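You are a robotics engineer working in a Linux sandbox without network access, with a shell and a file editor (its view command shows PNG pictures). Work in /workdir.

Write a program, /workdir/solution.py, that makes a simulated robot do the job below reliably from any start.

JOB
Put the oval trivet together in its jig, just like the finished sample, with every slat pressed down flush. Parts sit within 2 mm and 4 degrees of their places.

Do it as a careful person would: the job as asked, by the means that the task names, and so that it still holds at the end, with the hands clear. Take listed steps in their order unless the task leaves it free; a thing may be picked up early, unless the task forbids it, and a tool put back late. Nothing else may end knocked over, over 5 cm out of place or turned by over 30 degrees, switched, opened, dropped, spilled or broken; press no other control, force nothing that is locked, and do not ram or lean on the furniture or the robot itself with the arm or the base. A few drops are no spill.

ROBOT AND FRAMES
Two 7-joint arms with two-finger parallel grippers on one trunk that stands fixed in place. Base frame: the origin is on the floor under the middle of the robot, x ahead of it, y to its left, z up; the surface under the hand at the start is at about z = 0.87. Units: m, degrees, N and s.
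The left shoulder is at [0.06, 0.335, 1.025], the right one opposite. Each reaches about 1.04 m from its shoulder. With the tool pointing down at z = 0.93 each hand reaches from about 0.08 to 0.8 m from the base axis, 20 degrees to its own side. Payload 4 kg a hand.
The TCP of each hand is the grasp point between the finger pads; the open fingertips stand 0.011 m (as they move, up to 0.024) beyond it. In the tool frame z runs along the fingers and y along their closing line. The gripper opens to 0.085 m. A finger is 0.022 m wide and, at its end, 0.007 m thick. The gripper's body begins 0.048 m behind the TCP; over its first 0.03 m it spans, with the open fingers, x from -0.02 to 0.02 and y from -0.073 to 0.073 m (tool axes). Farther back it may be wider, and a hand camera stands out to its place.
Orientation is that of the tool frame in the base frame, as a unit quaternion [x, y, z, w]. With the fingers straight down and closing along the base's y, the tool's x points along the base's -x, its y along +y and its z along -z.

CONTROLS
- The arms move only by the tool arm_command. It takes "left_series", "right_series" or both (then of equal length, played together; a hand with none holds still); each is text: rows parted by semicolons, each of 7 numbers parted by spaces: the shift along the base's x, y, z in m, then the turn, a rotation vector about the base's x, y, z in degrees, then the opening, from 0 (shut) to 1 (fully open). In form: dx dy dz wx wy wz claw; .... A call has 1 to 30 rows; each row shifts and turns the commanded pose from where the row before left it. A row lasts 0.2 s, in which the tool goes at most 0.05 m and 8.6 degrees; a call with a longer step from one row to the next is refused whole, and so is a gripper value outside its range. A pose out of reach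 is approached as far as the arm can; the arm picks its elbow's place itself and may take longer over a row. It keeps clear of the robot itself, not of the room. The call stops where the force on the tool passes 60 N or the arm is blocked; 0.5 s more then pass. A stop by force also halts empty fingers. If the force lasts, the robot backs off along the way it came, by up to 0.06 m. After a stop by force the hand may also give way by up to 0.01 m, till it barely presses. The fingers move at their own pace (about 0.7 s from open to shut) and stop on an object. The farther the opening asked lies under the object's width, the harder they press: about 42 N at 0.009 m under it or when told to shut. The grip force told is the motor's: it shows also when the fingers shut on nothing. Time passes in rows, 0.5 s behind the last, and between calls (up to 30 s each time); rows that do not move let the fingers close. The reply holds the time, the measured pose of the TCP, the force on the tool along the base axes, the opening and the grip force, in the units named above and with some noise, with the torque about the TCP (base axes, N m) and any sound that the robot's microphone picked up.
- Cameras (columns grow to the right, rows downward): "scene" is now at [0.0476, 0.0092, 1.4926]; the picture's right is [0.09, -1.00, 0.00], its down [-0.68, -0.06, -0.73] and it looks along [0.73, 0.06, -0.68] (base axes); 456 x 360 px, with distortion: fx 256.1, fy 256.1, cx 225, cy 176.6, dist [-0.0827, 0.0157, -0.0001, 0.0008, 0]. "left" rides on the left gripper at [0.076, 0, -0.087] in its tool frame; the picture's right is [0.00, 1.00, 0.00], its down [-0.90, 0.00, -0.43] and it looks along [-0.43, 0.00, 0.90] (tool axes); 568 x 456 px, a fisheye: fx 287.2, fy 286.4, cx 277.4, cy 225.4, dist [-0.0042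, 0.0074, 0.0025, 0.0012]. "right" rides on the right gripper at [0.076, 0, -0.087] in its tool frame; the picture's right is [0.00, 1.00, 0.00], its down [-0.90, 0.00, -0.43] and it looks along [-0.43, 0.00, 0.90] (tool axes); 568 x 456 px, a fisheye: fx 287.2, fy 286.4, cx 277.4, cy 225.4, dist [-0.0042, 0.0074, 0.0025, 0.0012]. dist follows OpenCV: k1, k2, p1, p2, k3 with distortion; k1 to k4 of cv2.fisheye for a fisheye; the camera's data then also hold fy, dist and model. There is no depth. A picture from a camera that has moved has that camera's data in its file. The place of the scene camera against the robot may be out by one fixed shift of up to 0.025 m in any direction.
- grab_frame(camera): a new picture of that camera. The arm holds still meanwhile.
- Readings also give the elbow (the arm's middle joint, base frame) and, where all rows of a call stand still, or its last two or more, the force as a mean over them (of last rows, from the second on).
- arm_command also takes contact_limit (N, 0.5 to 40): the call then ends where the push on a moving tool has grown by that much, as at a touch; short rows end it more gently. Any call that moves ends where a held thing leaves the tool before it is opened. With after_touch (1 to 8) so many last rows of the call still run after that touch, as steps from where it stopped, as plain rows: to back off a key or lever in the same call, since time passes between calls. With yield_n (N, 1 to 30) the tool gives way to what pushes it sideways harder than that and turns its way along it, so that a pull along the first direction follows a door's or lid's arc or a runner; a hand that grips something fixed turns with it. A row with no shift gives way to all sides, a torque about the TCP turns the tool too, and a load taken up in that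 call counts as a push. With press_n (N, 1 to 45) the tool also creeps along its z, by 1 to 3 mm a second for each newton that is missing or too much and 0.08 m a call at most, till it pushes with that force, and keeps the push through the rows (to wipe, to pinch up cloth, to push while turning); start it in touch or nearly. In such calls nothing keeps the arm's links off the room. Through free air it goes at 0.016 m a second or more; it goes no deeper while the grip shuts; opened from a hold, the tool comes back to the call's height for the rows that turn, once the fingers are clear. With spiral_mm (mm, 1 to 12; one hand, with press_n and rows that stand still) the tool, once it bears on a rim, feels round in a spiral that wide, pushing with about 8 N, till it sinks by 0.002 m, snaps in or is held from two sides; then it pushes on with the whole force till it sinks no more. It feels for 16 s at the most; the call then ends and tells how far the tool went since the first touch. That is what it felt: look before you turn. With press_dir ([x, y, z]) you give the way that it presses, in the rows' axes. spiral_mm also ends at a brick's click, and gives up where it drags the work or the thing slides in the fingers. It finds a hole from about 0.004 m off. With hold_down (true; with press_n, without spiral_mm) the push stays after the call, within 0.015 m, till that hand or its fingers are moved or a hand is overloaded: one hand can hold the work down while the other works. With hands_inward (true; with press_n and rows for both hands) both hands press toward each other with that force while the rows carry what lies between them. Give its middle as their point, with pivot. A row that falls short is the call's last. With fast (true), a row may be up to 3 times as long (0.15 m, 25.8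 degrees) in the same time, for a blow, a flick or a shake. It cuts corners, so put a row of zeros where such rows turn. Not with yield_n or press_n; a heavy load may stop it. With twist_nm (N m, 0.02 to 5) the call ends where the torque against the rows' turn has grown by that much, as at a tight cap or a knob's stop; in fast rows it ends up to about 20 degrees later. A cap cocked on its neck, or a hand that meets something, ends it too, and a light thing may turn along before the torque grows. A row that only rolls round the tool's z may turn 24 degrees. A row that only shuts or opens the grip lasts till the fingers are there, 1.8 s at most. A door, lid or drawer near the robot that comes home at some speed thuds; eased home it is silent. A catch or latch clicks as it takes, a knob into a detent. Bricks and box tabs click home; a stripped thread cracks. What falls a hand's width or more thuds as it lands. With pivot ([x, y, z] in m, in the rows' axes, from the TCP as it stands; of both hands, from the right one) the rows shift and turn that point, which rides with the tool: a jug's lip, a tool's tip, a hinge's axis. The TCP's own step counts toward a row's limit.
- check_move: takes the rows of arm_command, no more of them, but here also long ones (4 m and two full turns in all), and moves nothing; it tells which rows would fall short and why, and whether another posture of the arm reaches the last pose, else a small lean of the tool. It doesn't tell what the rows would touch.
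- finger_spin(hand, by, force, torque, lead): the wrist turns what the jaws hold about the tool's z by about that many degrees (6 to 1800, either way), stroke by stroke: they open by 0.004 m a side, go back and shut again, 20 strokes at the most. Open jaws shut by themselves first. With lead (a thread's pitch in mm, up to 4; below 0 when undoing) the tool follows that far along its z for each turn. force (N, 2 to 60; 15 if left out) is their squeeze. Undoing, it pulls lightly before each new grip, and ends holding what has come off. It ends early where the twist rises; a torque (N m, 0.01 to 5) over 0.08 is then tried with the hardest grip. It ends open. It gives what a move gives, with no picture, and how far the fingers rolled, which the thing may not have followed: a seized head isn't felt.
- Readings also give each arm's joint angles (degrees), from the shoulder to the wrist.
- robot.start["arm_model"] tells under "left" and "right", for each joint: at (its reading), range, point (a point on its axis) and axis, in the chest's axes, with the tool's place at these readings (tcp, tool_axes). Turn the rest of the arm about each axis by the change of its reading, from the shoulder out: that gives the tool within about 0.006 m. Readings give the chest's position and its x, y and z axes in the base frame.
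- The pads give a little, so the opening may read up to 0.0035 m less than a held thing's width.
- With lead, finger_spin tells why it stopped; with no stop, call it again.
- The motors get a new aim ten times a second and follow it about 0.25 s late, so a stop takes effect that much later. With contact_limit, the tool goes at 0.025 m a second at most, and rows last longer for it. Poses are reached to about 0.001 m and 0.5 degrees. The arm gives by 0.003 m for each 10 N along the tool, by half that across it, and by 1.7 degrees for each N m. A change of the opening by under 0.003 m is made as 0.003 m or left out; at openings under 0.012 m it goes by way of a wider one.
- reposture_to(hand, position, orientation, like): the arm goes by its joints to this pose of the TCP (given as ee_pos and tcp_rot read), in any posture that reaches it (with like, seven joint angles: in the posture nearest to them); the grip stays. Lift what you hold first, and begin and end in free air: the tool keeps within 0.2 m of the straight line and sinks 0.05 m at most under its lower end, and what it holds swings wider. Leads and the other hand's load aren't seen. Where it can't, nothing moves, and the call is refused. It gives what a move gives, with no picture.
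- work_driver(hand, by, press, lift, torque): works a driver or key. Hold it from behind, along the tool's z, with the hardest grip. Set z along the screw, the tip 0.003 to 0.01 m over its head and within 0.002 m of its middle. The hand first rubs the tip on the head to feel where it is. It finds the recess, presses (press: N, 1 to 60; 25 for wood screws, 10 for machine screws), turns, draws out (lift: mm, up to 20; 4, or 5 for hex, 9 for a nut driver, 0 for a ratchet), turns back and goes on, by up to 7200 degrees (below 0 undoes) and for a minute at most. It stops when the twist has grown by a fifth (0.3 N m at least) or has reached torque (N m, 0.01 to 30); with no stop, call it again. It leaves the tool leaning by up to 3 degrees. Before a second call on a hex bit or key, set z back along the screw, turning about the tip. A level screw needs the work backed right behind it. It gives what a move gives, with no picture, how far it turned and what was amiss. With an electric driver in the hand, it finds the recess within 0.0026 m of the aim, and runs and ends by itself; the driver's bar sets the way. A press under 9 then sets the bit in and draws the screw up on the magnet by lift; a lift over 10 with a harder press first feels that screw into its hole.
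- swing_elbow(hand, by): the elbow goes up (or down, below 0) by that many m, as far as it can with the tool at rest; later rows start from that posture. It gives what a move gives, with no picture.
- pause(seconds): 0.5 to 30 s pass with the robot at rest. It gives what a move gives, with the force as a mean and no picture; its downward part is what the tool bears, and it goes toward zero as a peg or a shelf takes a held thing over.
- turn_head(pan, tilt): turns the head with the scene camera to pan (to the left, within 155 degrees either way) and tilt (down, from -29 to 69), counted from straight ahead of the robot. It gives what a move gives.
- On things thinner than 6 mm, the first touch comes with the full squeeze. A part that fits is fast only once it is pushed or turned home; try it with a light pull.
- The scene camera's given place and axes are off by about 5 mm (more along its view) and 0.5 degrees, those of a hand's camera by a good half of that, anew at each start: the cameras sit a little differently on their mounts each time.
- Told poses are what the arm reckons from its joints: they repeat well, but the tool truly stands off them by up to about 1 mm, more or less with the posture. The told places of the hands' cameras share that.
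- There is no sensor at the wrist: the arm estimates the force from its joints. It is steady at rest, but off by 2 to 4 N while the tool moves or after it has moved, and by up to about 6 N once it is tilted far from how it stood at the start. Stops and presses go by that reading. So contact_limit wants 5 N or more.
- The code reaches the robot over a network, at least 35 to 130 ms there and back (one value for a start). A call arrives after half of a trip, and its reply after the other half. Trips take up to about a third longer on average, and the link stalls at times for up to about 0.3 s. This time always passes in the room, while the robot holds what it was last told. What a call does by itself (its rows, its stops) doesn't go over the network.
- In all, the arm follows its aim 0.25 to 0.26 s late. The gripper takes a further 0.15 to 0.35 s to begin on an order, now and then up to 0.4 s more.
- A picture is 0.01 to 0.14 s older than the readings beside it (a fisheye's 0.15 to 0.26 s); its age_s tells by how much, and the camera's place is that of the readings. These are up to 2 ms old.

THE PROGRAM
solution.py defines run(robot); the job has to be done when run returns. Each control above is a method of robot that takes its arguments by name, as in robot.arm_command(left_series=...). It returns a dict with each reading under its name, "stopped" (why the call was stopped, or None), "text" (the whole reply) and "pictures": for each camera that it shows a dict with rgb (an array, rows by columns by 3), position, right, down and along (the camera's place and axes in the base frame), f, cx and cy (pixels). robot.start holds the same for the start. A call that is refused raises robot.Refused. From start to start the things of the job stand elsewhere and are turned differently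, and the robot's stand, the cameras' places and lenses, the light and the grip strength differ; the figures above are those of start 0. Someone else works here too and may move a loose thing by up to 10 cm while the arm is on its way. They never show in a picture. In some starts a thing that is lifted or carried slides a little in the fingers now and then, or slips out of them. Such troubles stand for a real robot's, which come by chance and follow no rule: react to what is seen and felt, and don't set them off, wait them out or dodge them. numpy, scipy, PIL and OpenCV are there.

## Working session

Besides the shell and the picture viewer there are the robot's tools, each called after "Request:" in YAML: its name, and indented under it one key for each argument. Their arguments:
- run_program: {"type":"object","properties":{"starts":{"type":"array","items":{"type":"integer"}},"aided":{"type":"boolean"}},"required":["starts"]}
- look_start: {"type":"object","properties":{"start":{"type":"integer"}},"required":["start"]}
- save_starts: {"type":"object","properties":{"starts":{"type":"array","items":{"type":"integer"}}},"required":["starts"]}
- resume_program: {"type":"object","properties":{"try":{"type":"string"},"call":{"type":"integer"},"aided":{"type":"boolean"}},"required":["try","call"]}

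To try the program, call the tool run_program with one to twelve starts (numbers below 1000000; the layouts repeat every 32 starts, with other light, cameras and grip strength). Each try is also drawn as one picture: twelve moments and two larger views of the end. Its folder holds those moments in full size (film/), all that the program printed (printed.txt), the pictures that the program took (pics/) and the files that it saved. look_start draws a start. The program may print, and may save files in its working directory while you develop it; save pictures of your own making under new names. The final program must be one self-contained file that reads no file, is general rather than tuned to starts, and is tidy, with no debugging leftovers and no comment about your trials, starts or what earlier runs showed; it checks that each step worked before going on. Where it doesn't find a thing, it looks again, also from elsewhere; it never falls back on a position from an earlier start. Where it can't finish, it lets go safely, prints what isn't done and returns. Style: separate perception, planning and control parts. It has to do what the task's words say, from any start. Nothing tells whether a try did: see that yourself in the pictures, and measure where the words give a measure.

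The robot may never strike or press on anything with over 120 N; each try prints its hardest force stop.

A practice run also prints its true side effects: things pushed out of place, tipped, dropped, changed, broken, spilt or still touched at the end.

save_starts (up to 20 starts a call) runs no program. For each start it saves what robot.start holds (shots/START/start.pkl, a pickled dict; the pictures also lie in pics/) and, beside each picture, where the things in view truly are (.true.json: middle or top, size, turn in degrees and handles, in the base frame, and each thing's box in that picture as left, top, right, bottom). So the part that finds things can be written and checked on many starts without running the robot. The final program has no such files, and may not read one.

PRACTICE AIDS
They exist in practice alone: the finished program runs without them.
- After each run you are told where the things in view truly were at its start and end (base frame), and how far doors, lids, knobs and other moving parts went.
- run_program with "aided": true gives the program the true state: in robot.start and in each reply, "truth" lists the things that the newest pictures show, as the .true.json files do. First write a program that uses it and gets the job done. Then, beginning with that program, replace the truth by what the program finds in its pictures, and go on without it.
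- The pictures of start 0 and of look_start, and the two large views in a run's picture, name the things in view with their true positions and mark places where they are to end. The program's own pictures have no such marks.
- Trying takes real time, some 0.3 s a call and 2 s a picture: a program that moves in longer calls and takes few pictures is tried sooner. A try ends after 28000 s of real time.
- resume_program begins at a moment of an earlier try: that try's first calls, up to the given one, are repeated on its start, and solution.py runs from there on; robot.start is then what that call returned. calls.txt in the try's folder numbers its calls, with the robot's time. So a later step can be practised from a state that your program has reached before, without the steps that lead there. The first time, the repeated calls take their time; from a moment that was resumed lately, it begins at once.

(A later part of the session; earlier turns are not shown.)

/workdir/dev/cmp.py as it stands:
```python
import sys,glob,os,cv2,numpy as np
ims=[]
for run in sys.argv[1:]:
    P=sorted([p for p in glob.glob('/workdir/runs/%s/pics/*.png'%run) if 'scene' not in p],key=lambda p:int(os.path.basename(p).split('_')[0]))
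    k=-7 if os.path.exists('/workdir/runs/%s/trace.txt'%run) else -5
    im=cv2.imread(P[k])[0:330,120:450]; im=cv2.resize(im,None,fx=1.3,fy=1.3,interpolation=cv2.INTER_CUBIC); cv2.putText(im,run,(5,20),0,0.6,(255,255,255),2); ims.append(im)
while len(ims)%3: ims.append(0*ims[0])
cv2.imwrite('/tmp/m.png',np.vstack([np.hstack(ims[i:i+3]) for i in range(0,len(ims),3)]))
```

View /workdir/runs/029_start105/film.png

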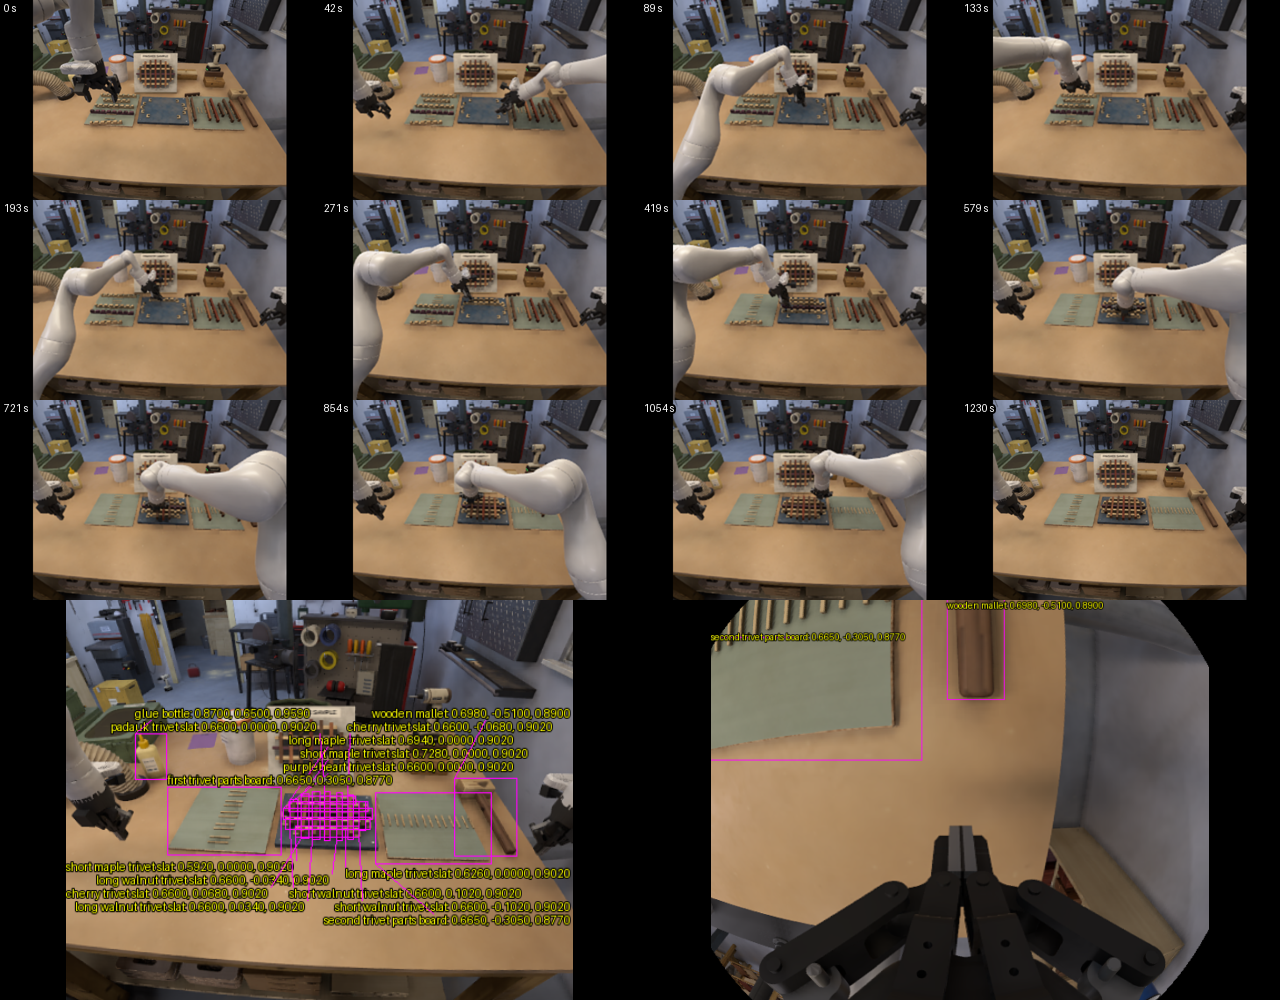

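View /workdir/runs/029_start132/film.png

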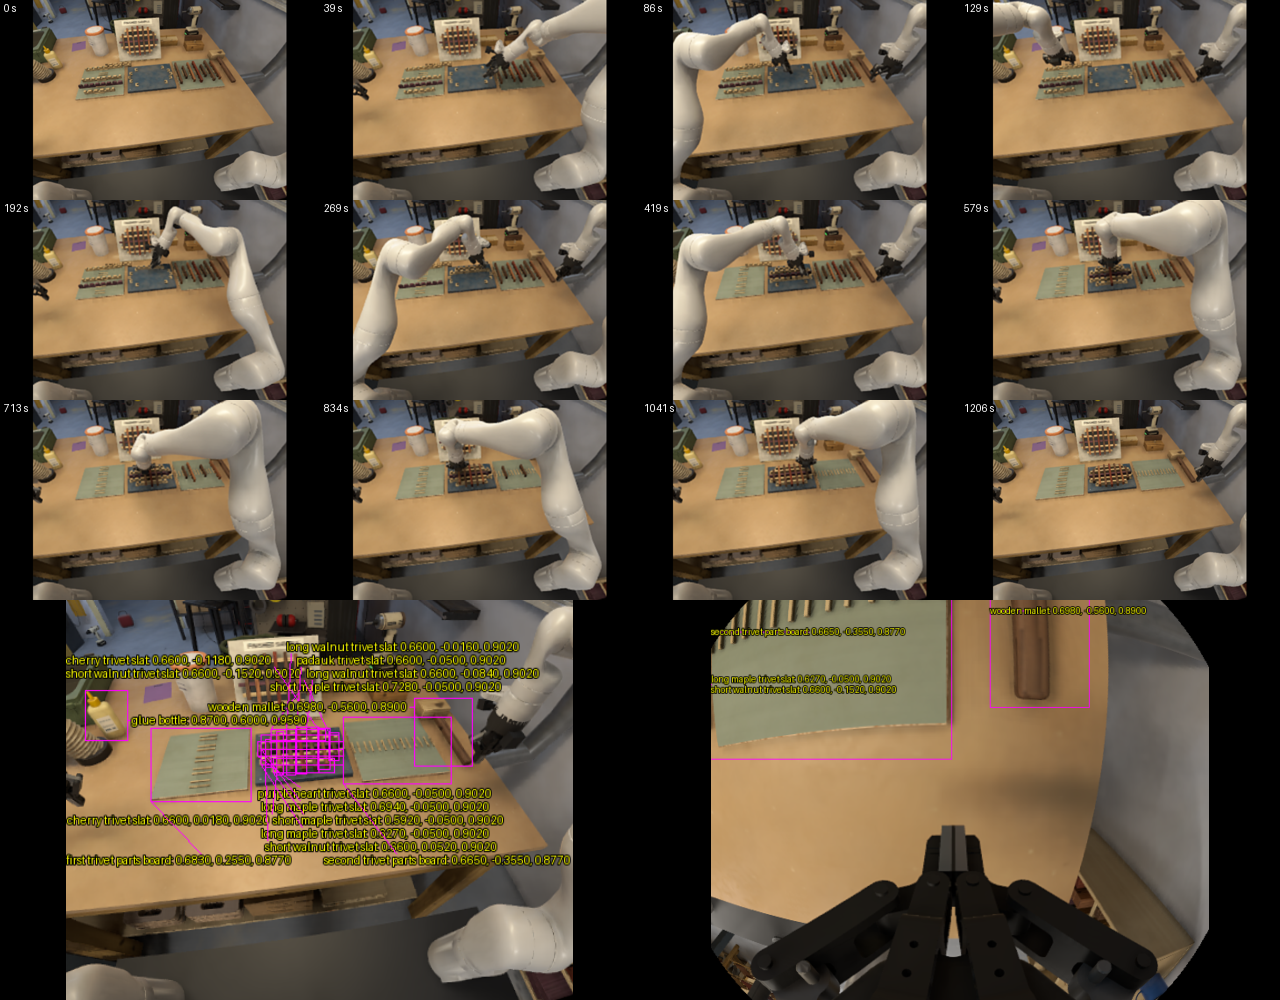

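```bash
cd /workdir; cmp solution.py runs/029_start257/solution.py && echo "solution.py is the tried file"; python3 dev/cmp.py $(for s in 48 58 60 76 99 105 132 179 222 257; do echo 029_start$s; done); grep -c "left the tool" runs/029_start*/printed.txt
```

```text
solution.py is the tried file
runs/029_start105/printed.txt:0
runs/029_start132/printed.txt:0
runs/029_start179/printed.txt:0
runs/029_start222/printed.txt:1
runs/029_start257/printed.txt:0
runs/029_start48/printed.txt:0
runs/029_start58/printed.txt:4
runs/029_start60/printed.txt:1
runs/029_start76/printed.txt:0
runs/029_start99/printed.txt:0
```

View /tmp/m.png

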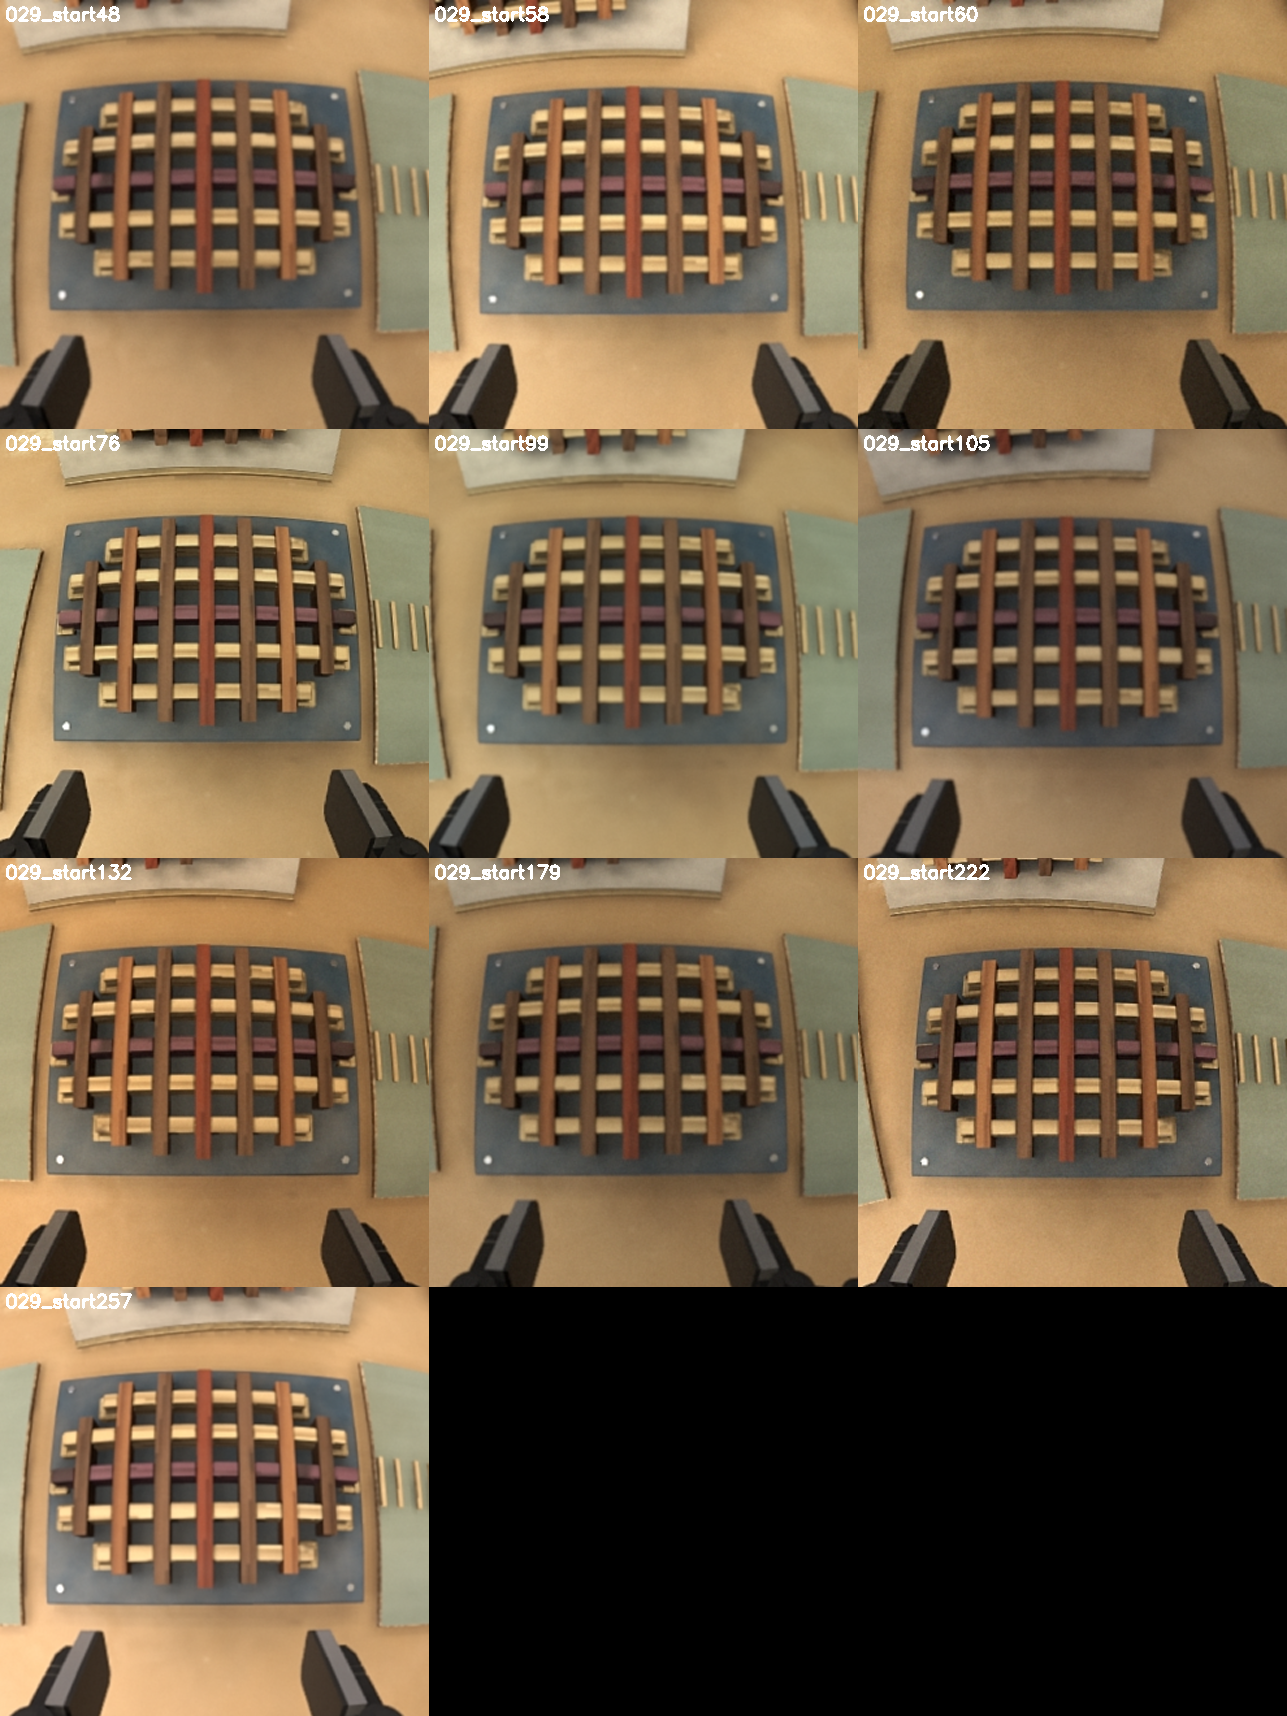

